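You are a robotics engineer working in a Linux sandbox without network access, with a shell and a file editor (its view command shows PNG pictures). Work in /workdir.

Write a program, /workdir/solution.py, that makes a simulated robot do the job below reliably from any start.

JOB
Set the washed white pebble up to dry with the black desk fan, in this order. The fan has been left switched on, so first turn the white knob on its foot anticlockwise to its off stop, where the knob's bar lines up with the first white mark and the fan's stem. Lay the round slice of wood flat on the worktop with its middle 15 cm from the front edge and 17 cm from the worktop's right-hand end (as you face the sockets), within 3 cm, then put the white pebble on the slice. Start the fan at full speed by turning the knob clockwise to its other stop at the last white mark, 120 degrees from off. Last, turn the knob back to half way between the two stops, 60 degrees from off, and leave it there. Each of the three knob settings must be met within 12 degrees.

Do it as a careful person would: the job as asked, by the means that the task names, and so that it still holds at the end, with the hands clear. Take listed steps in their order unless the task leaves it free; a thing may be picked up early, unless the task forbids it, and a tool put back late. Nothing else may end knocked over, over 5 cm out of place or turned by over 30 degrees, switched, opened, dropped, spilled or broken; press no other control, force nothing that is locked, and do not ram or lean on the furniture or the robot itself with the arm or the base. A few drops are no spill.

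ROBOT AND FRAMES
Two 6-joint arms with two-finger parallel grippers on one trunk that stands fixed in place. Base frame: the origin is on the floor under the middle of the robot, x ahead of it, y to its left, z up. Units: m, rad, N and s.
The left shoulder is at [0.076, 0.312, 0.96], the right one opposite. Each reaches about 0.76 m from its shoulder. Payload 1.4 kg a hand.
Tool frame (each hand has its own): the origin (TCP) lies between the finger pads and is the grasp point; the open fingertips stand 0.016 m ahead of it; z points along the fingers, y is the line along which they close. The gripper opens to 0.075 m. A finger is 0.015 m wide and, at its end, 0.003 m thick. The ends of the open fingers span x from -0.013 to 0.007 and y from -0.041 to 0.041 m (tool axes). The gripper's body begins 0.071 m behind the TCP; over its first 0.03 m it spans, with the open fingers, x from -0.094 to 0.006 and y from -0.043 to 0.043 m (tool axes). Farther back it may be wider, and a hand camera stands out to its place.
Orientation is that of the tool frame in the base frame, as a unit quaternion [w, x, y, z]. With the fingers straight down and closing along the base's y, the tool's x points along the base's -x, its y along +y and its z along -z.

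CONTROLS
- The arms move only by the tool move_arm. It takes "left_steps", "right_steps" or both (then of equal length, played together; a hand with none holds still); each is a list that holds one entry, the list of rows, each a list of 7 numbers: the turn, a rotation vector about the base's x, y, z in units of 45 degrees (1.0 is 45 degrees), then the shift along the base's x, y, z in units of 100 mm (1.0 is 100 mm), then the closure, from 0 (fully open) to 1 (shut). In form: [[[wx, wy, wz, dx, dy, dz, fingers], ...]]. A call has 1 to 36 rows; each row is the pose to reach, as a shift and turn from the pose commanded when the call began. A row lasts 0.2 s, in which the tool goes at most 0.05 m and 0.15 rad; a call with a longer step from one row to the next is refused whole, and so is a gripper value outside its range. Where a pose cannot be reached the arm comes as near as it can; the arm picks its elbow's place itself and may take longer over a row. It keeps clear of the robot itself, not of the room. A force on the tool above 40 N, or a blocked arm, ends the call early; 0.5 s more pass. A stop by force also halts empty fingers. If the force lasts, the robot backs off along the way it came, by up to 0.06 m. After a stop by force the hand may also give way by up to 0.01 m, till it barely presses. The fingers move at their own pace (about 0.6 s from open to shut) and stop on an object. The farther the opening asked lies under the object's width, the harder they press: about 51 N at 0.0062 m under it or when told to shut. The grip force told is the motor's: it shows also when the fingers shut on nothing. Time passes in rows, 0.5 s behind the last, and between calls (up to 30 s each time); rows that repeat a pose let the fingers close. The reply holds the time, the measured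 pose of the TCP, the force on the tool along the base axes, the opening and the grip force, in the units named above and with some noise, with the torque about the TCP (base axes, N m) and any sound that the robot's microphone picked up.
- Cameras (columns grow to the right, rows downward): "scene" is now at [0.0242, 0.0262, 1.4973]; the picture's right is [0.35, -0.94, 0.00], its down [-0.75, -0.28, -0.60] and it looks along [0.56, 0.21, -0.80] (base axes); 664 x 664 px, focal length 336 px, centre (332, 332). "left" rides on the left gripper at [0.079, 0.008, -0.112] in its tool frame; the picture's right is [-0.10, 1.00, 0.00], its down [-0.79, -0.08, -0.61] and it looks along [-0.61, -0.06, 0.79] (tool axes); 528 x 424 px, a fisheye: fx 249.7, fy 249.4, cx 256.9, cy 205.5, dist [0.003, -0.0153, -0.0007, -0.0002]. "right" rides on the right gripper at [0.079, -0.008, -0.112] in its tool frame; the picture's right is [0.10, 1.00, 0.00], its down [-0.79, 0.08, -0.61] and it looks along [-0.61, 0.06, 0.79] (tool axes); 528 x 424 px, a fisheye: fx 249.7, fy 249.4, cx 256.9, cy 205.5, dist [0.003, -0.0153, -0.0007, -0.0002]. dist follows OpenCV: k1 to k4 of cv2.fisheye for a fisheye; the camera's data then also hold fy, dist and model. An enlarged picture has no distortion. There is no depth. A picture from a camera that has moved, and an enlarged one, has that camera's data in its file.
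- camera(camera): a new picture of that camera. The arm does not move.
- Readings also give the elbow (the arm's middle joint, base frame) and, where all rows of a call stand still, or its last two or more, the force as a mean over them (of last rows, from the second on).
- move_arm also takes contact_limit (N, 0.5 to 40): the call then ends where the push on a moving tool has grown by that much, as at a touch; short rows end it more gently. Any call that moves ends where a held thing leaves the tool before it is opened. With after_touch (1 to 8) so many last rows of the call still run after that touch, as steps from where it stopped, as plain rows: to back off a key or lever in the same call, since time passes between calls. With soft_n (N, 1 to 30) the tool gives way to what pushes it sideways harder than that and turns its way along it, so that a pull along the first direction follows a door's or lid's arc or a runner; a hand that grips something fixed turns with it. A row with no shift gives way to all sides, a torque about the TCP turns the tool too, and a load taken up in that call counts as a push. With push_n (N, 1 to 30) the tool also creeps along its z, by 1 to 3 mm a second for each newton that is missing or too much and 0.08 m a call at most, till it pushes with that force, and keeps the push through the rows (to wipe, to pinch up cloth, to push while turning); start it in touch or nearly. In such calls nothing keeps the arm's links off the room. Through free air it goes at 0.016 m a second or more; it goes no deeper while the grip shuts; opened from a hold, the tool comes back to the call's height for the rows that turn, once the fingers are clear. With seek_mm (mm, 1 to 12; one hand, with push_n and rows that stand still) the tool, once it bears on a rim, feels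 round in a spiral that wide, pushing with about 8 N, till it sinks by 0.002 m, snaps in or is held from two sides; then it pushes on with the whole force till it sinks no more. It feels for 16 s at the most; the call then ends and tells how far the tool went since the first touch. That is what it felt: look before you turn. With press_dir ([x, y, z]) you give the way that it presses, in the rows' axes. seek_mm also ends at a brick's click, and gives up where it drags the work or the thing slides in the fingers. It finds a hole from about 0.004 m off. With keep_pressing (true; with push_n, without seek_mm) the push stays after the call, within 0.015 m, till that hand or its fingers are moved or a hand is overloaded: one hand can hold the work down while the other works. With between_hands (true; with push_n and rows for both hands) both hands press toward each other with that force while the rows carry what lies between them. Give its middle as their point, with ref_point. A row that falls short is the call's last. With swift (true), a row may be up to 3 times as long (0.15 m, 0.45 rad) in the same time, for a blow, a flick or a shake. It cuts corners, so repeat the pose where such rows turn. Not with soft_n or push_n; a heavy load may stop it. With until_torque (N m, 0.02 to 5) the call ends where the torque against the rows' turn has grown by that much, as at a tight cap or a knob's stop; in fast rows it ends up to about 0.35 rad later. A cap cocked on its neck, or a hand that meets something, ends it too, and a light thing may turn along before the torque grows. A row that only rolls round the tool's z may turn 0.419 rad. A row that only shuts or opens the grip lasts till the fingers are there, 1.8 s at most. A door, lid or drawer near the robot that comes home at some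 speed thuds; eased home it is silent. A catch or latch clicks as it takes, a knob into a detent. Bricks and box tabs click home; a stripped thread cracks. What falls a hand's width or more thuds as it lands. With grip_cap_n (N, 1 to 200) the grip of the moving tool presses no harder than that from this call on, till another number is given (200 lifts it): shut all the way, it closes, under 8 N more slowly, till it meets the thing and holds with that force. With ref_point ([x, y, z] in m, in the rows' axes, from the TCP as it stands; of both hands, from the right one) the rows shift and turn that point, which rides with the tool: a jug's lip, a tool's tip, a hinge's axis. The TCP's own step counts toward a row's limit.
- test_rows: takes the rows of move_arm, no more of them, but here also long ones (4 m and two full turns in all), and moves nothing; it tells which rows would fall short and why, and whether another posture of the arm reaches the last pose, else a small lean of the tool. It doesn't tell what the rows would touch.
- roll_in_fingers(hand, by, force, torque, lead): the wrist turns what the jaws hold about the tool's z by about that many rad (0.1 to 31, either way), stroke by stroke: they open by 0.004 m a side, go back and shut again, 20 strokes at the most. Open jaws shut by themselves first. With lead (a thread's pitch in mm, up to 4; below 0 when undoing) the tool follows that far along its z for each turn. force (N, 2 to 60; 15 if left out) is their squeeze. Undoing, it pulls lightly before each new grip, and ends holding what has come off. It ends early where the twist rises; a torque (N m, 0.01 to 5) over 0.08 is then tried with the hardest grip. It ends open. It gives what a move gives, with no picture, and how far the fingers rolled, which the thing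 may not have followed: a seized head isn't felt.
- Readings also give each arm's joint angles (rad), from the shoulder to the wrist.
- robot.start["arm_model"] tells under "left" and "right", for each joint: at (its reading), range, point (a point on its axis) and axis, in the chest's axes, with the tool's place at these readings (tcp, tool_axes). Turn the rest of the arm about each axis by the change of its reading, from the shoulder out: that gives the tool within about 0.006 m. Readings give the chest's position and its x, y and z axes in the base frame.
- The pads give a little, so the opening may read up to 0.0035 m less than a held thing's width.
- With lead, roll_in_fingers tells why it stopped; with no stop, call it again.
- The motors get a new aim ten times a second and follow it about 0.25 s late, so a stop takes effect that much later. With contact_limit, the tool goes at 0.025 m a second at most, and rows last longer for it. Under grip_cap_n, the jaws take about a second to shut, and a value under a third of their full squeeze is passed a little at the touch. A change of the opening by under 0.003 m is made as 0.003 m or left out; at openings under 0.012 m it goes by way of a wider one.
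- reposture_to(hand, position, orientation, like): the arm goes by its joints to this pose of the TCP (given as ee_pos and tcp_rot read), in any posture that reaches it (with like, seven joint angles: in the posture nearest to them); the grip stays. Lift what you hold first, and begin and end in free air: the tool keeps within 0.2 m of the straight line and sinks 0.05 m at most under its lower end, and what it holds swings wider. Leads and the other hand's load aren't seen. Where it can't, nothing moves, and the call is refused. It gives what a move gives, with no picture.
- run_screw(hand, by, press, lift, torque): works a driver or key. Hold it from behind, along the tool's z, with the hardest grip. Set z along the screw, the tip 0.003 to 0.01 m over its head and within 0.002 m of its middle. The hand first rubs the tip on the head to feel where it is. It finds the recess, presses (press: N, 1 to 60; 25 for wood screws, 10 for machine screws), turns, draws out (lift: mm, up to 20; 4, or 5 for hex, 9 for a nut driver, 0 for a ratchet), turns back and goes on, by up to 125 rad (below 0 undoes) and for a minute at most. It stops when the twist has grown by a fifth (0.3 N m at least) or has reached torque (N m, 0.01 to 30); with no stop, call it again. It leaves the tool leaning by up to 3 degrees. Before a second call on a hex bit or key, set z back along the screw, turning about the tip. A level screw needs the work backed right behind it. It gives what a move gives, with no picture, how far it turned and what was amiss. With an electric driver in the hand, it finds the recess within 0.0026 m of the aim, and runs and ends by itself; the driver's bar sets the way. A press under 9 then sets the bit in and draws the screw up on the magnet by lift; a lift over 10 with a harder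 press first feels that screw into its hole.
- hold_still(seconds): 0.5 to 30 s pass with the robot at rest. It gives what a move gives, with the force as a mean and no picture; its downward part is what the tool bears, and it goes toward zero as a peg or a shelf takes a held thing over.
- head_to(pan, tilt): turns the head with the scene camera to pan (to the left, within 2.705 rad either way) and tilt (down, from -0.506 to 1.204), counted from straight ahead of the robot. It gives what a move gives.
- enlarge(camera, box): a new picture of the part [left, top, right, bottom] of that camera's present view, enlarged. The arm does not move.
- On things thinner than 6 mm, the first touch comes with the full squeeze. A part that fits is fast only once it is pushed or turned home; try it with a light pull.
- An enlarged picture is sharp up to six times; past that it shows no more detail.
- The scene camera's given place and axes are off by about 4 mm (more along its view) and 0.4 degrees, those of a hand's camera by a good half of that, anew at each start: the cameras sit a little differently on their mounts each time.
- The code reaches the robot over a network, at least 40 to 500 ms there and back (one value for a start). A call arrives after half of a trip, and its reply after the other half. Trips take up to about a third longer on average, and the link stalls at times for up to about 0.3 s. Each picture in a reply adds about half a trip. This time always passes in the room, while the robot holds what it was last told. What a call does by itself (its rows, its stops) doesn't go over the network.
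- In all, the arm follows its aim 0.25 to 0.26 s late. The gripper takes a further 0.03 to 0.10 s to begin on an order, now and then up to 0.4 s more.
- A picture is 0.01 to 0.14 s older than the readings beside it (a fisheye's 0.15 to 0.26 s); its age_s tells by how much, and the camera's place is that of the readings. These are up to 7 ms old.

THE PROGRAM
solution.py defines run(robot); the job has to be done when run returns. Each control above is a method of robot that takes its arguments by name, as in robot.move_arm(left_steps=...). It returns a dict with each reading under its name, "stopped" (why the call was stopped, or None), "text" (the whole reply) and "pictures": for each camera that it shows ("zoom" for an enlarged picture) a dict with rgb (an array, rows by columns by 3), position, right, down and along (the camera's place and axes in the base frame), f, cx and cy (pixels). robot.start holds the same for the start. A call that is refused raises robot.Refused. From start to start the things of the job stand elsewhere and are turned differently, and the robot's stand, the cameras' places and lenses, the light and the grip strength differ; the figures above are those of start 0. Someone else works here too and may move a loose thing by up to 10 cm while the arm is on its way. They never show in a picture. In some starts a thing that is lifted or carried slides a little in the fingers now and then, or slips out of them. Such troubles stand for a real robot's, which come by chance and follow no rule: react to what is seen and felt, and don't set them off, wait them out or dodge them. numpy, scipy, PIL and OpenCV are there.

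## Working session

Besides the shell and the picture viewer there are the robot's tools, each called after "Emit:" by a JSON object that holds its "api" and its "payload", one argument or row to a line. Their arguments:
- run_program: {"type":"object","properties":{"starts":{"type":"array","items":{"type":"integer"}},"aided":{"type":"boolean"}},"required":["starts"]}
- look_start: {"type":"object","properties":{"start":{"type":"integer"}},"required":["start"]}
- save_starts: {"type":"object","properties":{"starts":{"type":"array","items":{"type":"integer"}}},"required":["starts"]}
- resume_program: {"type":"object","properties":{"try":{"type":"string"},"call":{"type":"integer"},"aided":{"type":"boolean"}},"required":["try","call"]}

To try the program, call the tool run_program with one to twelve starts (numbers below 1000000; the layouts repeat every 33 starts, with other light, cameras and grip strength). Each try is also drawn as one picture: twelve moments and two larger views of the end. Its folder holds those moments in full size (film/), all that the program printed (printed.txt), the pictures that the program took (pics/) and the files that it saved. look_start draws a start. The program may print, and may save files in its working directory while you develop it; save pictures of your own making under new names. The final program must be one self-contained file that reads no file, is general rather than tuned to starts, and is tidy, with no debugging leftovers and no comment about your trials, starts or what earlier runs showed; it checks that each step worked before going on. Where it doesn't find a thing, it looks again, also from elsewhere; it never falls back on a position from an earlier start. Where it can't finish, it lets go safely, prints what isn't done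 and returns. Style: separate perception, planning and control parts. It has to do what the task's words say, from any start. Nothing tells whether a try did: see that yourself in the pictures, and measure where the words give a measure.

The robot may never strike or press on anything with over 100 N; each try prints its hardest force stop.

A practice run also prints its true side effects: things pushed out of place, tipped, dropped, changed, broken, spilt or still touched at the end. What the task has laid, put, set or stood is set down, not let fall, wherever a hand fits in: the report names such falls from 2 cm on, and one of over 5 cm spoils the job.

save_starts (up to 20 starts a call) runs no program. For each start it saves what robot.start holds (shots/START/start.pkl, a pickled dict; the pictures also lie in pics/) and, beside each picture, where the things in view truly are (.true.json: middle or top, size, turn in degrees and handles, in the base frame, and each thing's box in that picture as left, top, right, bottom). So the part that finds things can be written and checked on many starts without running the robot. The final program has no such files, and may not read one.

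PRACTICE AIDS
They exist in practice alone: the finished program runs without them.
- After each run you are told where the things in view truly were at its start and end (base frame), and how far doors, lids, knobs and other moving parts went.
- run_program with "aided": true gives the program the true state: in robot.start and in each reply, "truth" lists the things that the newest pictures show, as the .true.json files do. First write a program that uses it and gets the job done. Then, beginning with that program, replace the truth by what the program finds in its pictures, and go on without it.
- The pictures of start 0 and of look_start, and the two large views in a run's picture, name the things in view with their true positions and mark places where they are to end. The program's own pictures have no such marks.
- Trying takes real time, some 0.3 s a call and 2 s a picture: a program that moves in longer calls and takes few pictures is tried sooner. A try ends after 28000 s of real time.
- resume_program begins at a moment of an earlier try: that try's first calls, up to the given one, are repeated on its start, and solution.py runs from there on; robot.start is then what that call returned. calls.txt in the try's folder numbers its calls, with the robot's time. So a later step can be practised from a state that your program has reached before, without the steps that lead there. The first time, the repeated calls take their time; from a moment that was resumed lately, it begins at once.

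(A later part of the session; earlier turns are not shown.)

```bash
cd /workdir && cat src/44_reach.py src/50_arm.py src/55_head.py
```

```text
def tips_at(place, height, axes):
    """The pose with the fingertips' lowest edge at a height over a place of the worktop."""
    return flat(place) + UP * (WORKTOP_Z + height) - axes @ TIP_CORNERS[0], axes


@dataclass(frozen=True)
class Hold:
    """An arm with the slant of its hand; the jaws are level."""
    chain: Chain
    heading: float
    pitch: float

    @property
    def axes(self):
        return tool_axes(self.heading, self.pitch)

    def beyond(self, place, by):
        return place + level(self.heading) * by


class Planner:
    """Chooses the arm and the hand's slant for work on the worktop, with the jaws level.

    Glass is hard to see, so the hand keeps to the bare stretch before the fan
    and to the strip along the front edge.
    """

    PITCHES = np.array([37, 42, 46, 49]) * DEG
    BARE_WIDTH, BARE_STRIP = 0.51, 0.10
    EASY_BEND = 0.5
    NESTED, RUN_UP, MOST_SKEW = 42 * MM, 15 * MM, 33 * DEG
    HAND = np.vstack([np.linspace(HAND_OUTLINE[:-1], HAND_OUTLINE[1:], 6).reshape(-1, 3) * (1, side, 1)
                      for side in (1, -1)])

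    def __init__(self, chains, worktop, knob):
        self.chains, self.worktop = chains, worktop
        self.foot, self.cage = (knob + turn(UP * worktop.heading) @ part for part in (FAN_FOOT, FAN_CAGE))

    def gate(self, chain):
        """The pose over the front edge by which a hand comes and goes."""
        place = self.worktop.point(0.0, self.BARE_WIDTH / 2)
        return tips_at(place, 0.1, tool_axes(chain.heading_to(place), self.PITCHES[0]))

    def room(self, hold, place, pebble=None):
        """How far the hand, with its tips on a place, stays from what it must not touch."""
        position, axes = tips_at(place, 0.0, hold.axes)
        points = position + self.HAND @ axes.T
        from_front, from_right, height = self.worktop.measure(points)
        gaps = [np.maximum(self.BARE_STRIP - from_front, self.BARE_WIDTH - from_right),
                np.linalg.norm(points - self.cage, axis=1) - FAN_CAGE_RADIUS]
        for middle, radius, top in ((self.foot, FAN_FOOT_RADIUS, 0.07), (pebble, PEBBLE_RADIUS, PEBBLE_HEIGHT)):
            if middle is not None:
                gaps.append(np.maximum(np.linalg.norm(flat(points - middle), axis=1) - radius - 4 * MM, height - top)
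                            - 4 * MM)
        return np.min(gaps)

    def bend(self, hold, place):
        """The elbow's bend with the tips just over a place; 0 when that is out of reach."""
        position, axes = tips_at(place, 45 * MM, hold.axes)
        joints = np.array([hold.chain.heading_to(position - 0.2 * axes[:, 2]), 0.7, 1.0, 0.9, 1.57, 0.0])
        joints = hold.chain.solve(position, axes, joints, margin=0.08)
        return 0.0 if joints is None else joints[2]

    def path_is_free(self, start, end, pebble):
        apart = np.linalg.norm(flat(np.linspace(start, end, 20) - pebble), axis=1)
        return apart.min() >= min(SLICE_RADIUS + PEBBLE_RADIUS + 6 * MM, apart[0], apart[-1])

    def draw(self, start, goal, pebble):
        """The hold and the end of the first of the fewest straight draws that bring the slice to the goal."""
        grid = product(np.arange(0.06, 0.29, 0.03), np.arange(0.08, 0.45, 0.045))
        stops = [start, goal] + [self.worktop.point(*spot) for spot in grid]
        holds = [Hold(chain, heading * DEG, pitch) for chain in self.chains
                 for heading in range(-120, 121, 12) for pitch in self.PITCHES[:3]]

        @cache
        def fits(hold, stop):
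            tips = hold.beyond(stops[stop], self.NESTED + (0 if stop == 1 else self.RUN_UP))
            return self.room(hold, tips, pebble) > 0 and self.bend(hold, tips) > self.EASY_BEND

        def hold_for(first, last):
            back = stops[first] - stops[last]
            if first == last or not self.path_is_free(stops[first], stops[last], pebble):
                return None
            skews = {hold: abs((hold.heading - heading_of(back) + np.pi) % (2 * np.pi) - np.pi) for hold in holds}
            near = sorted((hold for hold in holds if skews[hold] < self.MOST_SKEW), key=lambda h: skews[h] + 2 * h.pitch)
            return next((hold for hold in near if fits(hold, first) and fits(hold, last)), None)

        order = sorted(range(2, len(stops)), key=lambda k: distance(start, stops[k]) + distance(stops[k], goal))
        ends = [1]
        for _ in range(3):
            for end in ends:
                hold = hold_for(0, end)
                if hold:
                    return hold, stops[end]
            ends = [k for k in order if k not in ends and any(hold_for(k, end) for end in ends)]
        raise Failure("there is no way to slide the slice to its place")

    def spare_place(self, wood):
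        """Where the pebble can lie while the slice is moved."""
        return max((self.worktop.point(0.24, from_right) for from_right in (0.1, 0.38)),
                   key=lambda place: distance(place, wood))

    def carry(self, start, end):
        """The holds at the two ends that give most room and ease."""
        best, best_merit = None, -np.inf
        for chain, pitch in product(self.chains, self.PITCHES):
            last = Hold(chain, chain.heading_to(end), pitch)
            last_bend = self.bend(last, end)
            for skew in np.arange(-50, 51, 10) * DEG:
                first = Hold(chain, chain.heading_to(start) + skew, pitch)
                room, bend = self.room(first, start), min(last_bend, self.bend(first, start))
                merit = min(room / (20 * MM), 1) + 3 * min(bend, self.EASY_BEND) - pitch - 0.3 * abs(skew)
                if bend > 0 and room > -10 * MM and merit > best_merit:
                    best, best_merit = (first, last), merit
        if best is None:
            raise Failure("neither hand can get at the pebble")
        return best


# ------------------------------------------------------------------- control

def enlarge(robot, camera, view, point, half_width):
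    """An enlarged picture round a point; view is the camera's whole picture."""
    half = np.round(half_width * view.size / view.size[0])
    centre = np.round(np.clip(view.project(point), half, view.size - half))
    box = [int(v) for v in np.r_[centre - half, centre + half]]
    return View(robot.enlarge(camera=camera, box=box)["pictures"]["zoom"])


class Arm:
    """One arm.  Its soft joints trail the aim, so both poses are kept."""

    WIGGLE = np.array([4, 18, -12, 13, 8, 8]) * 0.001
    FADING = (1, 1, -0.85, -0.85, 0.7, 0.7, -0.55, -0.55, 0.4, 0.4, 0)
    PARKS = {"left": ((0.26, 0.47, 1.05), tool_axes(40 * DEG, 25 * DEG)),
             "right": ((0.45, -0.36, 1.12), tool_axes(-25 * DEG, 65 * DEG))}

    def __init__(self, robot, side):
        self.robot, self.side = robot, side
        self.chain = Chain(robot.start, side)
        self.read(robot.start)
        self.aim = (self.position, self.axes)
        self.closure = 0.0
        self.sag = 3 * MM * UP
        self.tip_error = np.zeros(3)
        self.camera = View(robot.start["pictures"][side])
        self.mount = (self.axes.T @ (self.camera.position - self.position), self.axes.T @ self.camera.axes)

    def read(self, reply):
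        w, x, y, z = reply[f"{self.side}_tcp_rot"]
        self.position = np.array(reply[f"{self.side}_ee_pos"])
        self.axes = Rotation.from_quat([x, y, z, w]).as_matrix()
        self.joints = np.array(reply[f"{self.side}_joint angles"])[self.chain.used]
        self.force = np.array(reply[f"{self.side}_contact_force"])
        self.gap = reply[f"{self.side}_finger_gap"]
        self.clicked = "click" in reply["text"]

    def play(self, poses, closure=None, **options):
        """Runs through poses; tells whether it got to the last."""
        self.closure = self.closure if closure is None else closure
        for first in range(0, len(poses), 36):
            part = poses[first:first + 36]
            rows = [[*turn_between(self.aim[1], axes) / (45 * DEG), *(position - self.aim[0]) * 10, self.closure]
                    for position, axes in part]
            reply = self.robot.move_arm(**{f"{self.side}_steps": [np.array(rows).tolist()]}, **options)
            self.read(reply)
            if reply["stopped"] or "out of reach" in reply["text"]:
                self.aim = (self.position, self.axes)
                return False
            self.aim = part[-1]
        return True

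    def move(self, position, axes=None, closure=None, step=0.03, **options):
        end = (np.asarray(position, float), self.aim[1] if axes is None else axes)
        return self.play(between(self.aim, end, step) + [end], closure, **options)

    def shift(self, by, **options):
        return self.move(self.aim[0] + by, **options)

    def grip(self, closure, **options):
        self.play([self.aim] * 5, closure, **options)

    def park(self):
        """Lifts the hand over the worktop's level and takes it out of the head's view."""
        low_by = WORKTOP_Z + 0.065 - self.position[2]
        if low_by > 0:
            self.shift(UP * low_by)
        self.move(*self.PARKS[self.side])

    def settle(self, position, axes, step=0.02):
        """Goes to a pose and shakes the friction out of the joints."""
        for _ in range(3):
            target = position + self.sag
            joints = self.chain.solve(target, axes, self.joints)
            if joints is None:
                raise Failure("a place is out of the arm's reach")
            wiggle = [self.chain.forward(joints + self.WIGGLE * size)[:2] for size in self.FADING]
            self.play(between(self.aim, (target, axes), step) + wiggle)
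            error = position - self.position
            self.sag = np.clip(self.sag + 0.5 * error, -12 * MM, 12 * MM)
            if np.hypot(*error[:2]) < 2 * MM and abs(error[2]) < 5 * MM:
                break

    def tips(self):
        return self.position + self.axes @ TIP_CORNERS[0]

    def on_hand(self, points):
        """Where the hand camera sees points of the fingers."""
        return self.position + (points + self.tip_error) @ self.axes.T

    def picture(self):
        return View(self.robot.camera(camera=self.side)["pictures"][self.side])

    def peek(self, point, half_width):
        self.camera.position = self.position + self.axes @ self.mount[0]
        self.camera.axes = self.axes @ self.mount[1]
        return enlarge(self.robot, self.side, self.camera, point, half_width)

    def sight_fingertips(self):
        """Measures how the hand camera sits on its mount, from the open and the shut fingers."""
        half_span = np.array([0, 39 * MM, 0])
        self.grip(0.0)
        rays = [self.ray_to_tip(TIP_CORNERS[0] + side * half_span) for side in (-1, 1)]
        self.grip(1.0)
        rays.append(self.ray_to_tip(TIP_CORNERS[0]))
        if any(ray is None for ray in rays):
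            return False
        lengths = np.linalg.lstsq(np.column_stack([-rays[0], rays[1]]), 2 * half_span, rcond=None)[0]
        middle = (lengths[0] * rays[0] + lengths[1] * rays[1]) / 2
        error = self.mount[0] + rays[2] * (middle @ rays[2]) - TIP_CORNERS[0]
        if np.linalg.norm(error) > 10 * MM:
            return False
        self.tip_error = error
        return True

    def ray_to_tip(self, tip):
        expected = self.position + self.axes @ tip
        ray = find_fingertip(self.peek(expected, 44), expected)
        return None if ray is None else self.axes.T @ ray


class Head:
    """The scene camera, which finds the things and checks each step."""

    GAZES = ((0.0, 0.8), (0.3, 0.85), (-0.3, 0.85), (0.0, 1.0))

    def __init__(self, robot):
        self.robot, self.gaze, self.view = robot, None, None
        self.knob, self.ahead = self.search("the knob with its marks", self.spot_knob)
        self.worktop = self.search("the worktop's corner", lambda: find_worktop(self.overview(), self.knob.foot))
        self.goal = self.worktop.point(FROM_FRONT_EDGE, FROM_RIGHT_END)

    def search(self, what, find):
        """Looks for something, with the head turned another way each time it is not found."""
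        for gaze in self.GAZES:
            if gaze != self.gaze:
                self.robot.head_to(pan=gaze[0], tilt=gaze[1])
                self.gaze, self.view = gaze, View(self.robot.camera(camera="scene")["pictures"]["scene"])
            found = find()
            if found is not None:
                return found
        raise Failure(f"{what} is not to be seen")

    def overview(self):
        return enlarge(self.robot, "scene", self.view, self.knob.foot + (-0.17, 0.1, -0.036), 170)

    def fit_knob(self, foot, reach):
        """The knob near a place, or None; and the picture of it."""
        view = enlarge(self.robot, "scene", self.view, foot, 30)
        knob = KnobFinder(view).find(Knob(foot, 0.0, np.zeros(2)), reach, [40 * MM] * 3, 0.3 * DEG)
        return (knob if knob.support > 0.7 else None), view

    def spot_knob(self):
        for spot in knob_spots(self.view):
            knob, view = self.fit_knob(spot, 25 * MM)
            ahead = knob and off_heading(view, knob)
            if ahead is not None:
                return replace(knob, foot=view.slid_to(knob.foot, KNOB_Z)), ahead
        return None

    def see_knob(self):
        """The knob's angle, clockwise from the base's x."""
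        knob = self.search("the knob", lambda: self.fit_knob(self.knob.foot, 15 * MM)[0])
        self.knob = replace(knob, foot=self.view.slid_to(knob.foot, KNOB_Z))
        return knob.angle

    def see_things(self):
        """The middles of the slice's top and of the pebble."""
        return self.search("the slice or the pebble", self.spot_things)

    def spot_things(self):
        view, low, high = self.overview(), self.goal - (0.2, 0.22, 0), self.goal + (0.3, 0.45, 0)
        wood, pebble = find_slice(view, low, high), find_pebble(view, low, high, self.knob.foot)
        if wood is None or pebble is None:
            return None
        raised = view.slid_to(pebble, pebble[2] + SLICE_HEIGHT)
        return wood, (raised if distance(raised, wood) < SLICE_RADIUS else pebble)
```

```bash
cd /workdir && cat src/60_knob.py src/70_mover.py src/90_job.py
```

```text
class KnobTurner:
    """Walks the knob round with the shut fingertip of an arm, in strokes."""

    HOVER, PRESSED, LIFTED = 38 * MM, 3 * MM, 52 * MM
    STEP, CLOSE_ENOUGH = 15 * DEG, 5 * DEG
    LEAST_FORCE, MORE_FORCE, MOST_FORCE = 0.5, 0.9, 6.0

    def __init__(self, arm, head):
        self.arm, self.head = arm, head
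        self.heading = head.ahead + 11 * DEG
        self.axes = tool_axes(self.heading, 60 * DEG, 90 * DEG)
        self.knob = head.knob
        self.gap = 3.7 * MM

    def set_to(self, *settings):
        """Turns the knob to each setting in turn, and parks the arm."""
        self.knob = self.head.knob
        self.arm.move(self.outside(), self.axes, closure=1.0)
        try:
            self.approach()
            for setting in settings:
                self.turn_to(setting)
        finally:
            self.arm.move(self.stand_off(), self.axes)
            self.arm.move(self.outside())
            self.arm.park()

    def turn_to(self, setting):
        """Strokes the bar till the head's camera sees it at the setting."""
        goal = setting - self.head.ahead
        for strokes_left in range(10, -1, -1):
            angle = self.head.see_knob()
            if abs(goal - angle) < self.CLOSE_ENOUGH:
                return
            if not strokes_left:
                raise Failure(f"the knob stays at {(angle + self.head.ahead) / DEG:.0f} degrees")
            past_stop = {KNOB_OFF: -4 * DEG, KNOB_FULL: 4 * DEG}.get(setting, 0.0)
            self.stroke(angle, goal + past_stop - angle)
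            self.arm.move(self.stand_off(), self.axes)

    def outside(self):
        return self.knob.foot - level(self.heading + 8 * DEG) * 0.17 + UP * 0.11

    def stand_off(self):
        """Where the hand is near the knob and out of the head's line of sight."""
        tip = self.knob.foot - level(self.heading + 35 * DEG) * 50 * MM + UP * self.HOVER
        return tip - self.axes @ TIP_CORNERS.mean(0)

    def approach(self):
        """Brings the fingertip up to the knob and finds the knob from there."""
        angle = self.head.see_knob()
        self.arm.move(self.stand_off())
        seen = self.finder().find(self.knob, 20 * MM, [10 * MM] * 3, 4 * DEG,
                                  angles=angle + np.arange(-12, 13, 6) * DEG,
                                  depths=(0.9, 0.95, 1, 1.05, 1.1))
        if seen.support < 0.5:
            raise Failure("the hand camera does not find the knob")
        self.knob = seen

    def finder(self):
        view = self.arm.peek(self.knob.foot + UP * 12 * MM, 50)
        return KnobFinder(view, view.project(self.arm.on_hand(FINGER_OUTLINE)))

    def look(self, first, last):
        """Follows the knob with the hand camera; its angle lies between two bounds."""
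        low, high = sorted((first, last))
        seen = self.finder().find(self.knob, 5 * MM, np.array([1, 2, 1.5]) * MM, 0.5 * DEG,
                                  angles=np.arange(low, high + DEG, 6 * DEG))
        if seen.support > 0.5:
            self.knob = replace(seen, angle=float(np.clip(seen.angle, low, high)))

    def stroke(self, angle, by):
        """Sets the tip down behind the bar, turns it by up to so much and lifts the tip again."""
        arm = self.arm
        self.knob = replace(self.knob, angle=angle)
        plan = Stroke(angle, np.sign(by), self.heading, (TIP_CORNERS + arm.tip_error) @ self.axes.T)
        for _ in range(4):
            arm.settle(plan.behind_bar(self.knob, self.gap, self.HOVER), self.axes)
            self.look(angle - 8 * DEG, angle + 8 * DEG)
            if np.linalg.norm(flat(plan.behind_bar(self.knob, self.gap, 0) - arm.position)) < 2 * MM:
                break
        slack = flat(arm.aim[0] - arm.position)
        arm.move(plan.behind_bar(self.knob, self.gap, self.PRESSED) + slack, step=6 * MM)
        if self.on_shoulder(plan):
            self.push(plan, min(abs(by), plan.room), slack)
        else:
            on_bar = plan.offset(self.knob, arm.position)[2] > DRUM_HEIGHT
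            self.gap = np.clip(self.gap + (1 if on_bar else -1) * MM, 2 * MM, 7 * MM)
        arm.move(*arm.chain.leaning(self.pressed(plan) + slack, self.axes, -plan.directions(self.knob)[1], 1.5 * MM, 0.3), step=6 * MM)
        arm.shift(UP * (self.LIFTED - self.PRESSED), step=12 * MM)

    def pressed(self, plan):
        """The aim that keeps the tip where it is and bears it down on the shoulder."""
        return self.arm.position + UP * (self.PRESSED - plan.offset(self.knob, self.arm.position)[2])

    def on_shoulder(self, plan):
        offset = plan.offset(self.knob, self.arm.position)
        return np.hypot(*offset[:2]) < 18 * MM and DRUM_HEIGHT - 3 * MM < offset[2] < BAR_TOP - 4 * MM

    def push(self, plan, amount, slack):
        """Leads the tip round in steps, with more force where it does not follow."""
        arm, force, start, travel = self.arm, self.LEAST_FORCE, self.knob.angle, 0.0
        trim = np.zeros(3)
        for _ in range(24):
            left = amount - max(plan.sense * (self.knob.angle - start), travel - 30 * DEG)
            if left < 3 * DEG or force > self.MOST_FORCE or not self.on_shoulder(plan):
                return
            step, direction = min(self.STEP, left), plan.directions(self.knob)[1]
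            position, before = arm.position, plan.offset(self.knob, arm.position)
            drift = plan.off_lever(self.knob, position)
            trim = np.clip(0.8 * trim + 0.7 * drift, -6 * MM, 6 * MM)
            hold = self.pressed(plan) + slack + drift + trim
            if not arm.move(*arm.chain.leaning(hold, self.axes, direction, step * plan.lever, force), step=4 * MM):
                return
            if np.linalg.norm(arm.position - position) > 0.7 * MM or arm.clicked:
                self.look(self.knob.angle - plan.sense * 6 * DEG, self.knob.angle + plan.sense * 54 * DEG)
            gone = (plan.offset(self.knob, arm.position) - before) @ direction / plan.lever
            travel += gone
            force = force + self.MORE_FORCE if gone < step / 3 else max(force - self.MORE_FORCE * gone / step, self.LEAST_FORCE)


class Mover:
    """Slides the slice and carries the pebble.  Each try ends with the arm parked."""

    HOVER, CARRY = 60 * MM, 32 * MM
    UNMOVED = 30 * MM

    def __init__(self, arms, head):
        self.arms, self.head = arms, head
        self.planner = Planner([arm.chain for arm in arms], head.worktop, head.knob.foot)
        self.arm = None

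    @contextmanager
    def hand_over(self, hold, place):
        """Brings the open hand over a place, and afterwards takes it away, empty."""
        arm = self.arm = next(arm for arm in self.arms if arm.chain is hold.chain)
        arm.move(*self.planner.gate(hold.chain), closure=0.0)
        try:
            arm.settle(*tips_at(place, self.HOVER, hold.axes), step=0.03)
            yield arm
        finally:
            self.let_go()
            arm.move(*tips_at(arm.tips(), self.HOVER, arm.aim[1]), step=0.015)
            arm.move(*self.planner.gate(hold.chain))
            arm.park()

    def lower(self, height, step):
        """Lets the hand straight down till the fingertips are aimed at a height over the worktop."""
        position, axes = self.arm.aim
        self.arm.move(flat(position) + UP * tips_at(position, height, axes)[0][2], step=step)

    def holding(self):
        return self.arm.closure > 0 and abs(self.arm.gap - 2 * PEBBLE_RADIUS) < 9 * MM

    def let_go(self, onto=0.0):
        """Sets down what is held on something of a height, and opens the hand."""
        if self.holding():
            self.lower(onto - 8 * MM, 6 * MM)
        if self.arm.closure > 0:
            self.arm.grip(0.0)

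    def slide_slice(self, wood, pebble):
        """Draws the slice to its place, or part of the way, nested behind the open fingertips."""
        hold, end = self.planner.draw(wood, self.head.goal, pebble)
        with self.hand_over(hold, hold.beyond(wood, -30 * MM)) as arm:
            seen = find_slice(arm.picture(), wood - 0.12, wood + 0.12)
            if seen is None or distance(seen, wood) > self.UNMOVED:
                return
            arm.settle(*tips_at(hold.beyond(seen, Planner.NESTED + Planner.RUN_UP), 45 * MM, hold.axes))
            self.lower(-18 * MM, 12 * MM)
            arm.picture()
            arm.move(flat(arm.aim[0]) + UP * (arm.position[2] - 13 * MM))
            for _ in range(4):
                left = flat(hold.beyond(end, Planner.NESTED) - arm.tips())
                if np.linalg.norm(left) < 4 * MM or not arm.shift(left, step=0.012):
                    break
            arm.picture()
            arm.move(arm.position + UP * 15 * MM, step=8 * MM)

    def carry_pebble(self, pebble, to):
        """Takes the pebble up and sets it down on a point."""
        first, last = self.planner.carry(pebble, to)
        with self.hand_over(first, pebble) as arm:
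            view = arm.picture()
            seen = find_pebble(view, pebble - 0.12, pebble + 0.12, self.head.knob.foot)
            seen = None if seen is None else view.slid_to(seen, pebble[2])
            if seen is None or distance(seen, pebble) > self.UNMOVED:
                return
            arm.settle(*tips_at(first.beyond(seen, 3 * MM), self.HOVER, first.axes))
            self.lower(-8 * MM, 12 * MM)
            arm.picture()
            arm.grip(1.0)
            if self.holding():
                self.lower(self.CARRY + 12 * MM, 12 * MM)
            if self.holding():
                arm.move(*tips_at(last.beyond(to, 5 * MM), self.CARRY + 12 * MM, last.axes), step=0.02)
            if self.holding():
                arm.settle(*tips_at(last.beyond(to, 5 * MM), self.CARRY, last.axes))
            arm.picture()
            self.let_go(to[2] - WORKTOP_Z)


# ----------------------------------------------------------------------- job

class Job:
    """The steps in their order, each checked with the head's camera."""

    SLICE_PLACED, SLICE_STILL_THERE, PEBBLE_PLACED = 14 * MM, 24 * MM, 22 * MM

    def __init__(self, robot):
        self.robot = robot
        self.arms = [Arm(robot, "left"), Arm(robot, "right")]
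        self.head = self.turner = self.mover = None

    def look_round(self):
        for arm in self.arms:
            arm.park()
        self.head = Head(self.robot)
        self.arms[1].sight_fingertips()
        self.turner = KnobTurner(self.arms[1], self.head)
        self.mover = Mover(self.arms, self.head)

    def switch_off(self):
        self.turner.set_to(KNOB_OFF)

    def arrange(self):
        """Looks, and does whatever comes next, till the pebble lies on the slice in its place."""
        near_misses = 0
        for _ in range(14):
            wood, pebble = self.head.see_things()
            miss, stacked = distance(wood, self.head.goal), distance(pebble, wood) < SLICE_RADIUS
            near_misses += miss < self.SLICE_STILL_THERE
            if miss > (self.SLICE_STILL_THERE if stacked or near_misses > 2 else self.SLICE_PLACED):
                if stacked:
                    self.mover.carry_pebble(pebble, self.mover.planner.spare_place(wood))
                else:
                    self.mover.slide_slice(wood, pebble)
            elif distance(pebble, wood) > self.PEBBLE_PLACED:
                self.mover.carry_pebble(pebble, wood)
            else:
                return
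        raise Failure("the slice and the pebble do not stay where they are put")

    def start_fan(self):
        self.turner.set_to(KNOB_FULL, KNOB_HALF)

    def holds(self):
        wood, pebble = self.head.see_things()
        angle = self.head.see_knob() + self.head.ahead
        return (distance(wood, self.head.goal) < self.SLICE_STILL_THERE + 3 * MM
                and distance(pebble, wood) < self.PEBBLE_PLACED + 5 * MM and abs(angle - KNOB_HALF) < 9 * DEG)


def run(robot):
    job = Job(robot)
    steps = [("turn the fan off", job.switch_off),
             ("lay the slice in its place and the pebble on it", job.arrange),
             ("turn the fan to full speed and back to half", job.start_fan)]
    done = 0
    try:
        job.look_round()
        for _ in range(2):
            for done, (_, step) in enumerate(steps):
                try:
                    step()
                except Failure:
                    step()
            if job.holds():
                print("Done: the pebble lies on the slice before the fan, which runs at half speed.")
                return
        done = 0
        raise Failure("the things do not stay as they were left")
    except (Failure, robot.Refused) as trouble:
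        print(f"Stopped, as {trouble}. Not done: " + "; ".join(name for name, _ in steps[done:]) + ".")
```

```bash
cd /workdir && cat src/20_knobsee.py src/40_chain.py src/42_stroke.py; cat dev/log.py dev/t4.py dev/base.py dev/ms.sh dev/ks.sh dev/t7.py dev/t8.py dev/show.py
```

```text
@dataclass
class Knob:
    """The knob's foot, its bar's clockwise turn from the base's x, and its lean."""
    foot: np.ndarray
    angle: float
    lean: np.ndarray
    support: float = 0.0

    def vector(self):
        return np.r_[self.foot, self.angle, self.lean]


def rounded_box(x_range, half_width, z_range, radius):
    points = []
    for x, inward in zip(x_range, (1, -1)):
        for side in (1, -1):
            for dx, dy, dz in ((0, 1, 1), (0.3, 0.3, 1), (1, 0, 1), (1, 1, 0)):
                corner = [x + inward * dx * radius, side * (half_width - dy * radius)]
                points += [corner + [z_range[0]], corner + [z_range[1] - dz * radius]]
    return np.array(points)


class KnobFinder:
    """Fits the outline of drum, bar and pointer to an enlarged picture."""

    DRUM = np.vstack([circle(40) * radius + UP * height for radius, height in DRUM_PROFILE])
    BAR = rounded_box((-BAR_HALF_LENGTH, BAR_HALF_LENGTH), BAR_HALF_WIDTH, (DRUM_HEIGHT, BAR_TOP), 1.7 * MM)
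    POINTER = rounded_box((7.5 * MM, 14.4 * MM), 1.0 * MM, (BAR_TOP, 26.9 * MM), 0.1 * MM)

    def __init__(self, view, hidden=None):
        """hidden: a polygon of pixels that the fingers cover."""
        self.view = view
        self.grey = cv2.GaussianBlur(view.rgb.min(2).astype(np.float32), (0, 0), 1.2) ** 0.7
        self.free = np.zeros(self.grey.shape, np.float32)
        self.free[4:-4, 4:-4] = 1
        if hidden is not None:
            cv2.fillPoly(self.free, [np.round(hidden).astype(np.int32)], 0)

    def hulls(self, state):
        lean = turn([state[4], state[5], 0])
        spin = lean @ turn(-UP * state[3])
        parts = (self.DRUM @ lean.T, self.BAR @ spin.T, self.POINTER @ spin.T)
        return [hull_of(self.view.project(part + state[:3])) for part in parts]

    def outline(self, state):
        """Points along the model's outline, with their outward normals."""
        hulls, points, normals = self.hulls(state), [], []
        for hull in hulls:
            loop = np.vstack([hull, hull[:1]])
            length = np.r_[0, np.cumsum(np.linalg.norm(np.diff(loop, axis=0), axis=1))]
            steps = np.arange(0, length[-1], 3.0)
            along = np.column_stack([np.interp(steps, length, loop[:, k]) for k in (0, 1)])
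            tangent = np.roll(along, -1, 0) - np.roll(along, 1, 0)
            bare = np.all([outside_by(h, along) > 0.5 for h in hulls if h is not hull], 0)
            points.append(along[bare])
            normals.append((tangent[:, ::-1] * [1, -1] / np.hypot(*tangent.T)[:, None])[bare])
        return np.vstack(points), np.vstack(normals)

    def edges(self, state, reach):
        """The light-to-dark edges near the outline, and how many were looked for."""
        points, normals = self.outline(state)
        seen = sample(self.free, points) > 0.99
        points, normals = points[seen], normals[seen]
        if len(points) < 30:
            return points[:0], len(points)
        steps = np.arange(-reach, reach + 0.1, 0.5)
        fall = -np.gradient(sample(self.grey, points[:, None] + normals[:, None] * steps[:, None]), axis=1)
        peak = np.clip(fall.argmax(1), 1, len(steps) - 2)
        before, top, after = (fall[np.arange(len(points)), peak + k] for k in (-1, 0, 1))
        offset = steps[peak] + 0.25 * (before - after) / np.minimum(before - 2 * top + after, -1e-6)
        clear = (top > 0.15 * np.percentile(top, 75)) & (top >= before) & (top >= after)
        return (points + normals * offset[:, None])[clear], len(points)

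    def candidates(self, guess, reach, angles, depths):
        """States near the guess whose outlines lie best on light-to-dark edges."""
        scale = self.view.scale_at(guess[:3])
        soft = cv2.GaussianBlur(self.grey, (0, 0), 0.4 * MM * scale)
        slope_y, slope_x = np.gradient(soft)
        strong = 0.4 * np.percentile(np.hypot(slope_x, slope_y), 99)
        span = np.arange(-reach, reach + 1e-6, 0.6 * MM) * scale
        shifts = np.stack(np.meshgrid(span, span), -1).reshape(-1, 2)
        sight = guess[:3] - self.view.position
        found = []
        for angle in angles:
            for depth in depths:
                state = np.r_[self.view.position + sight * depth, angle, guess[4:]]
                points, normals = (a[::2] for a in self.outline(state))
                cols, rows = np.clip(points + shifts[:, None], 0, self.view.size - 1).astype(int).T
                fall = -(slope_x[rows, cols] * normals[:, :1] + slope_y[rows, cols] * normals[:, 1:])
                free = self.free[rows, cols]
                score = (np.clip(fall / strong, 0, 1) * free).sum(0) / (free.sum(0) + 10)
                state[:3] += self.view.axes[:, :2] @ shifts[score.argmax()] * depth / scale
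                found.append((score.max(), state))
        return [state for _, state in sorted(found, key=lambda entry: -entry[0])[:3]]

    def refine(self, state, prior, spread):
        """Least squares on the edges, held to the prior; gives a state and its support."""
        tolerance = max(0.15 * MM * self.view.scale_at(state[:3]), 0.5)

        def misfit(state, points):
            return np.min([outside_by(hull, points) for hull in self.hulls(state)], 0) / tolerance

        def residuals(state, points):
            errors = misfit(state, points)
            return np.r_[0.35 * np.sign(errors) * np.sqrt(np.log1p(errors ** 2)), (state - prior) / spread]

        for reach in (6, 4, 3):
            points, sought = self.edges(state, reach)
            if len(points) < 25:
                return state, 0.0
            state = least_squares(residuals, state, args=(points,), max_nfev=12,
                                  x_scale=[MM] * 3 + [3 * DEG] * 3).x
        return state, float(np.sum(np.abs(misfit(state, points)) < 2) / (sought + 5))

    def find(self, guess, reach, place_spread, lean_spread, angles=None, depths=(1.0,)):
        """The knob within reach of the guess, as seen across the line of sight."""
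        prior = guess.vector()
        spread = np.r_[place_spread, 10.0, lean_spread, lean_spread]
        angles = np.arange(-10, 135, 7) * DEG if angles is None else angles
        fits = [self.refine(state, prior, spread) for state in self.candidates(prior, reach, angles, depths)]
        state, support = max(fits, key=lambda fit: fit[1])
        return Knob(state[:3], float(state[3]), state[4:], support)


def find_fingertip(view, expected):
    """The ray to the apex of a dark finger before a light ground, or None."""
    grey = cv2.GaussianBlur(view.rgb.max(2).astype(np.float32), (0, 0), 1.0)
    scale = view.scale_at(expected)
    rows, cols = np.indices(grey.shape) + 0.5
    u, v = view.project(expected)
    near = np.hypot(cols - u, rows - v) < 14 * MM * scale
    dark, light = np.percentile(grey[near], [2, 70])
    finger = near & (grey < (dark + light) / 2)
    if light < 1.25 * dark or not 0.02 < finger.sum() / near.sum() < 0.35:
        return None
    labels, _ = ndimage.label(finger)
    finger = labels == np.bincount(labels[finger]).argmax()
    top = rows[finger].min()
    return view.rays([cols[finger & (rows < top + 0.7 * MM * scale)].mean(), top - 0.5])


# ------------------------------------------------------------------ planning

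class Chain:
    """An arm's joints, from the robot's own model."""

    def __init__(self, start, side):
        model = start["arm_model"][side]
        chest = np.array(start["chest position"])
        self.used = np.linalg.norm(model["axis"], axis=1) > 0.5
        self.at, self.limits, points, axes = (np.array(model[k])[self.used] for k in ("at", "range", "point", "axis"))
        self.points = points + chest
        self.axes = axes / np.linalg.norm(axes, axis=1, keepdims=True)
        self.tcp = model["tcp"] + chest
        self.tool = Rotation.from_matrix(np.transpose(model["tool_axes"])).as_matrix()
        self.limits[2, 0] = 0.25

    def forward(self, joints):
        """The tool's position and axes, and the Jacobian."""
        rotation, shift, points, axes = np.eye(3), np.zeros(3), [], []
        for point, axis, angle in zip(self.points, self.axes, joints - self.at):
            points.append(rotation @ point + shift)
            axes.append(rotation @ axis)
            step = turn(axis * angle)
            rotation, shift = rotation @ step, shift + rotation @ (point - step @ point)
        position = rotation @ self.tcp + shift
        return position, rotation @ self.tool, np.vstack([np.cross(axes, position - points).T, np.transpose(axes)])

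    def solve(self, position, axes, joints, margin=0.0):
        """Joint angles for a pose, near the given ones, or None."""
        low, high = self.limits[:, 0] + margin, self.limits[:, 1] - margin
        weights, misses = np.array([1, 1, 1, 0.2, 0.2, 0.2]), [np.inf] * 3
        while True:
            at, tool, jacobian = self.forward(joints)
            error = weights * np.r_[position - at, cv2.Rodrigues(axes @ tool.T)[0].ravel()]
            misses.append(np.linalg.norm(error))
            if misses[-1] < 2e-5:
                return joints
            if misses[-1] > 0.95 * misses[-4]:
                return None
            jacobian = weights[:, None] * jacobian
            step = jacobian.T @ np.linalg.solve(jacobian @ jacobian.T + 1e-5 * np.eye(6), error)
            joints = np.clip(joints + step * min(1, 0.3 / np.abs(step).max()), low, high)

    def heading_to(self, point):
        """The heading of the plane in which the arm reaches for a point."""
        return heading_of(point - self.points[0])

    def leaning(self, position, axes, direction, distance, force):
        """The aim that takes the tool a distance on against a force.

        The arm is stiff along its reach and soft across it.  What is asked
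        across it is left to the first joint, and where the push goes mainly
        that way the reach is hardly changed, lest the tool skid.
        """
        reach = position - self.points[0]
        along = level(heading_of(reach))
        sideways = (direction @ np.cross(UP, along)) * (distance + 7 * MM * force)
        swing = turn(UP * sideways / (reach @ along))
        reach = reach + along * (direction @ along) ** 3 * (distance + 1.2 * MM * force)
        return self.points[0] + swing @ reach, swing @ axes


def between(start, end, step, swing=0.12):
    """Poses at even steps along the straight way from one pose to another."""
    shift, spin = end[0] - start[0], turn_between(start[1], end[1])
    count = int(np.ceil(max(np.linalg.norm(shift) / step, np.linalg.norm(spin) / swing, 1)))
    return [(start[0] + shift * k / count, turn(spin * k / count) @ start[1]) for k in range(1, count + 1)]


class Stroke:
    """One push on a half of the knob's bar, with the fingertip on the drum's shoulder.

    The tip is a narrow blade, one corner of which (the anchor) is kept at a
    lever along the bar.  While the blade's outer corner leads, that is the
    anchor, and the stroke ends before the blade lies flat across the axis.
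    """

    def __init__(self, angle, sense, heading, corners):
        """sense: 1 is clockwise.  corners: the blade's left and right, from the TCP."""
        self.sense, self.corners = sense, corners
        outer, inner = corners if sense > 0 else corners[::-1]
        skew = sense * (90 * DEG - heading - angle)
        self.anchor, self.room = (outer, skew - 8 * DEG) if skew > 22 * DEG else (inner, np.inf)
        self.lever = np.interp(skew / DEG, [45, 75], [8.5, 11]) * MM

    def directions(self, knob):
        """Out along the pushed half of the bar, and square to it."""
        return -self.sense * level(-knob.angle), level(90 * DEG - knob.angle)

    def behind_bar(self, knob, gap, height):
        """The TCP for a tip that is a gap short of the bar, at a height over the knob's foot."""
        along, push = self.directions(knob)
        out = along * (self.lever + 7 * MM) / 2
        blade = flat(np.linspace(*self.corners, 25) - self.anchor) + out
        lead = (blade[blade @ along <= BAR_HALF_LENGTH] @ push).max()
        back = BAR_HALF_WIDTH + TIP_BULGE + gap + 0.6 * lead
        return knob.foot + out - push * back + UP * height - self.anchor

    def offset(self, knob, tcp):
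        """The anchor as seen from the knob's foot."""
        return tcp + self.anchor - knob.foot

    def off_lever(self, knob, tcp):
        """The shift along the bar that brings the anchor to its lever."""
        along = self.directions(knob)[0]
        return along * (self.lever - self.offset(knob, tcp) @ along)




# ---- practice-only logging
import pickle as _pk
np.set_printoptions(precision=1, suppress=True, linewidth=200)
_SH = []; _TR = {}; _LOG = open('log.txt', 'w', buffering=1)
def _log(*a): print(*a, file=_LOG)
class _Spy:
    def __init__(s, r): s._r = r; s.start = r.start; s.Refused = r.Refused; s._note(r.start)
    def _note(s, r):
        for t in r.get('truth', []): _TR[t['name']] = t
    def __getattr__(s, n):
        def f(**k):
            r = getattr(s._r, n)(**k); s._note(r)
            for c, p in r['pictures'].items():
                _SH.append(dict(p, cam=k.get('camera'), truth=r.get('truth'))); _log(f'  pic {len(_SH)-1} {n} {k.get("camera")}')
            ex = [l for l in r['text'].split('\n') if l.startswith(('heard', 'stopped')) or 'out of reach' in l or 'slip' in l or 'left the' in l]
            if ex: _log('  !!', ex)
            return r
        return f
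def _wrap(cls, name, after):
    old = getattr(cls, name)
    def new(s, *a, **k):
        r = old(s, *a, **k); after(s, r, *a, **k); return r
    setattr(cls, name, new)
def _dq(s):
    a, b = s.chain.solve(*s.aim, s.joints), s.chain.solve(s.position, s.axes, s.joints)
    return None if a is None or b is None else np.round((a - b) * 1000).astype(int)
def _dial(): return _TR.get('desk fan speed dial', {}).get('now')
_wrap(Arm, 'play', lambda s, r, *a, **k: _log('  mv', s.side[0], s.position / MM, 'lag', (s.aim[0] - s.position) / MM, 'dq', _dq(s), 'F', s.force, 'gap', s.gap, 'dial', _dial()))
_wrap(Arm, 'sight_fingertips', lambda s, r: _log('TIP', r, s.tip_error / MM))
def _kl(s, r, *a):
    t = s.arm.on_hand(TIP_CORNERS) - s.knob.foot; e, n = level(-s.knob.angle), level(90*DEG-s.knob.angle)
    _log('KNOB seen %.0f %.2f true' % (s.knob.angle / DEG, s.knob.support), _dial(), 'foot', s.knob.foot / MM, 'a', t @ e / MM, 'b', t @ n / MM, 'h %.1f' % (t[:, 2].mean() / MM))
_wrap(KnobTurner, 'look', _kl); _wrap(KnobTurner, 'approach', _kl)
_wrap(KnobTurner, 'stroke', lambda s, r, a, b: _log('STROKE from %.0f by %.0f -> true' % (a / DEG, b / DEG), _dial()))
_wrap(Head, 'see_knob', lambda s, r: _log('HEAD %.1f %.2f true' % ((r + s.ahead) / DEG, s.knob.support), _dial(), s.knob.foot / MM))
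def _tp(n): return np.array(_TR[n]['centre']) / MM if n in _TR else None
_wrap(Head, 'see_things', lambda s, r: _log('THINGS', r[0] / MM, r[1] / MM, 'goal', s.goal / MM, 'true', _tp('wood plaque'), _tp('white quartz pebble')))
def _spy_fn(name):
    old = globals()[name]
    def new(*a, **k):
        r = old(*a, **k); _log('SEE', name, None if r is None else np.array(r) / MM, 'true', _tp('wood plaque'), _tp('white quartz pebble')); return r
    globals()[name] = new
for _n in ('find_slice', 'find_pebble'): _spy_fn(_n)
def _h(h): return '%s h%.0f p%.0f' % ('r' if h.chain.points[0][1] < 0 else 'l', h.heading / DEG, h.pitch / DEG)
_wrap(Planner, 'draw', lambda s, r, *a: _log('PLAN draw', _h(r[0]), 'to', r[1][:2] / MM))
_wrap(Planner, 'carry', lambda s, r, *a: _log('PLAN carry', _h(r[0]), '->', _h(r[1])))
_run = run
def run(robot):
    try: _run(_Spy(robot))
    finally: _pk.dump(_SH, open('shots.pkl', 'wb'))
exec(open('dev/base.py').read())
items=[]
for i in range(33):
    s=pickle.load(open(f'shots/{i}/start.pkl','rb')); T={t['name']:t for t in json.load(open(f'shots/{i}/pics/000_scene.true.json'))['things']}
    items.append((i,s['pictures']['scene'],T))
for d in ['012_start0','014_start1','013_start2','014_start3','013_start4','014_start18']:
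    p=pickle.load(open(f'runs/{d}/shots.pkl','rb'))[5]; items.append((d,p,truth(p)))
f=lambda a,b:'None' if a is None else str(np.round((a-b)[:2]/MM).astype(int))
for n,p,T in items:
    v=View(p); K=np.array(T['desk fan speed dial']['pivot']); t=time.time()
    ks=knob_spots(v); w=find_worktop(v,K); lo,hi=K+(-0.42,-0.22,0),K+(0.08,0.45,0)
    s=find_slice(v,lo,hi); r=find_pebble(v,lo,hi,K)
    pb=None if r is None else v.position+r*(0.9265-v.position[2])/r[2]
    print(n,'knob',f(ks[0],K) if ks else None,'top',w and (f(w.corner,K+(-0.365,-0.17,0)),round(w.heading/DEG,1)),'slice',f(s,T['wood plaque']['centre']) if 'wood plaque' in T else ('hid',s),'peb',f(pb,T['white quartz pebble']['centre']) if 'white quartz pebble' in T else ('hid',pb),round(time.time()-t,1))
for n,i,p,t in headknob('runs/01[2-4]*'):
    if t['now']==85:
        v=View(p); k=KnobFinder(v).find(Knob(np.array(t['pivot']),0.,np.zeros(2)),15*MM,[40*MM]*3,0.3*DEG); h=off_heading(v,k); print(h and round(h/DEG,1),end=' ')
import pickle,glob,sys,re,json,time
sys.path.insert(0,'/workdir')
exec(''.join(open(f).read() for f in sorted(glob.glob('/workdir/src/*.py'))))
from dev.sheet import sheet
np.set_printoptions(precision=1,suppress=True,linewidth=200)
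def truth(p): return {t['name']:t for t in p['truth']} if p.get('truth') else {}
def headknob(pattern='runs/01[1-9]*'):
    out=[]
    for d in sorted(glob.glob(pattern)):
        last=None
        for i,p in enumerate(pickle.load(open(d+'/shots.pkl','rb'))):
            if p['cam']=='scene' and p['f']>2000 and 'desk fan speed dial' in truth(p):
                t=truth(p)['desk fan speed dial']
                if last is None or abs(last-t['now'])>3: out.append((d[5:],i,p,t))
                last=t['now']
    return out
for d in runs/$1_*; do echo "== $d"; grep "^THINGS\|^PLAN\|!!" $d/log.txt | sed 's/the force on the tool passed its limit/F/; s/\. \+/ /g; s/  */ /g; s/ 922 \]/]/; s/ 916\.\]/]/; s/ 910 \]/]/' | cut -c1-130; done
for d in runs/$1_*; do echo -n "$d: "; grep "^TIP\|^STROKE\|stopped\|reach" $d/log.txt | sed 's/STROKE from //; s/ -> true /→/; s/ by /:/' | cut -c1-100 | tr '\n' '|'; echo; done
exec(open('dev/base.py').read())
s=pickle.load(open('shots/0/start.pkl','rb')); C=[Chain(s,k) for k in ('left','right')]
for K in eval(sys.argv[1]):
    K=np.array([*K,0.946]); W=Worktop(K+(-0.365,-0.17,-0.036),0.); G=W.point(.15,.17); P=Planner(C,W,K); p=K+(-0.105,0.2,-.02); print(K*1000); T=0
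    for x in (-0.1,-0.15,-0.2,-0.25,-0.3,-0.33):
        row=[]
        for y in (0.32,0.28,0.24,0.2,0.12,0.04,-0.03):
            w=K+(x,y,-.024); n=''
            if distance(w,p)<.078: row.append('     .'); continue
            try:
                while distance(w,G)>.005 and len(n)<4:
                    t=time.time(); h,w=P.draw(w,G,p); T=max(T,time.time()-t); n+='lr'[h.chain is C[1]]
            except Failure: n+='X'
            row.append('%6s'%n)
        print('%5.2f'%x,*row,flush=True)
    print('slowest %.1f'%T)
exec(open('dev/base.py').read())
for d in sorted(glob.glob(sys.argv[1])):
    S=pickle.load(open(d+'/shots.pkl','rb')); last=None; seen=set()
    for i,p in enumerate(S):
        T=truth(p); v=View(p)
        if 'desk fan speed dial' in T: K=np.array(T['desk fan speed dial']['pivot'])
        if p.get('model')=='fisheye' and S[i-1].get('model')!='fisheye':
            ax=level(heading_of(v.axes[:,2])); R=np.array([ax,np.cross(UP,ax),UP])
            n=min((n for n in ('wood plaque','white quartz pebble') if n in T),key=lambda n:np.linalg.norm(v.project(np.array(T[n]['centre']))-(257,110)))
            c=np.array(T[n]['centre'])+(UP*.006 if n[1]=='o' else 0)
            if (n,*c.round(2)) in seen: continue
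            seen.add((n,*c.round(2)))
            r=find_slice(v,c-.12,c+.12) if n[1]=='o' else find_pebble(v,c-.12,c+.12,K)
            print(d[5:],i,p['cam'][0],n[:5],r and ('level',np.round(R@(r.by_level-c)/MM).tolist()[:2],'width',np.round(R@(r.by_width-c)/MM).tolist()))
import sys,pickle
sys.path.insert(0,'/workdir')
from dev.sheet import sheet
S=pickle.load(open(sys.argv[1]+'/shots.pkl','rb'))
ids=[int(a) for a in sys.argv[2:]]
sheet([(i,S[i]['rgb']) for i in ids],'view/a.jpg',cols=min(3,len(ids)),size=480 if len(ids)>2 else 664)
```

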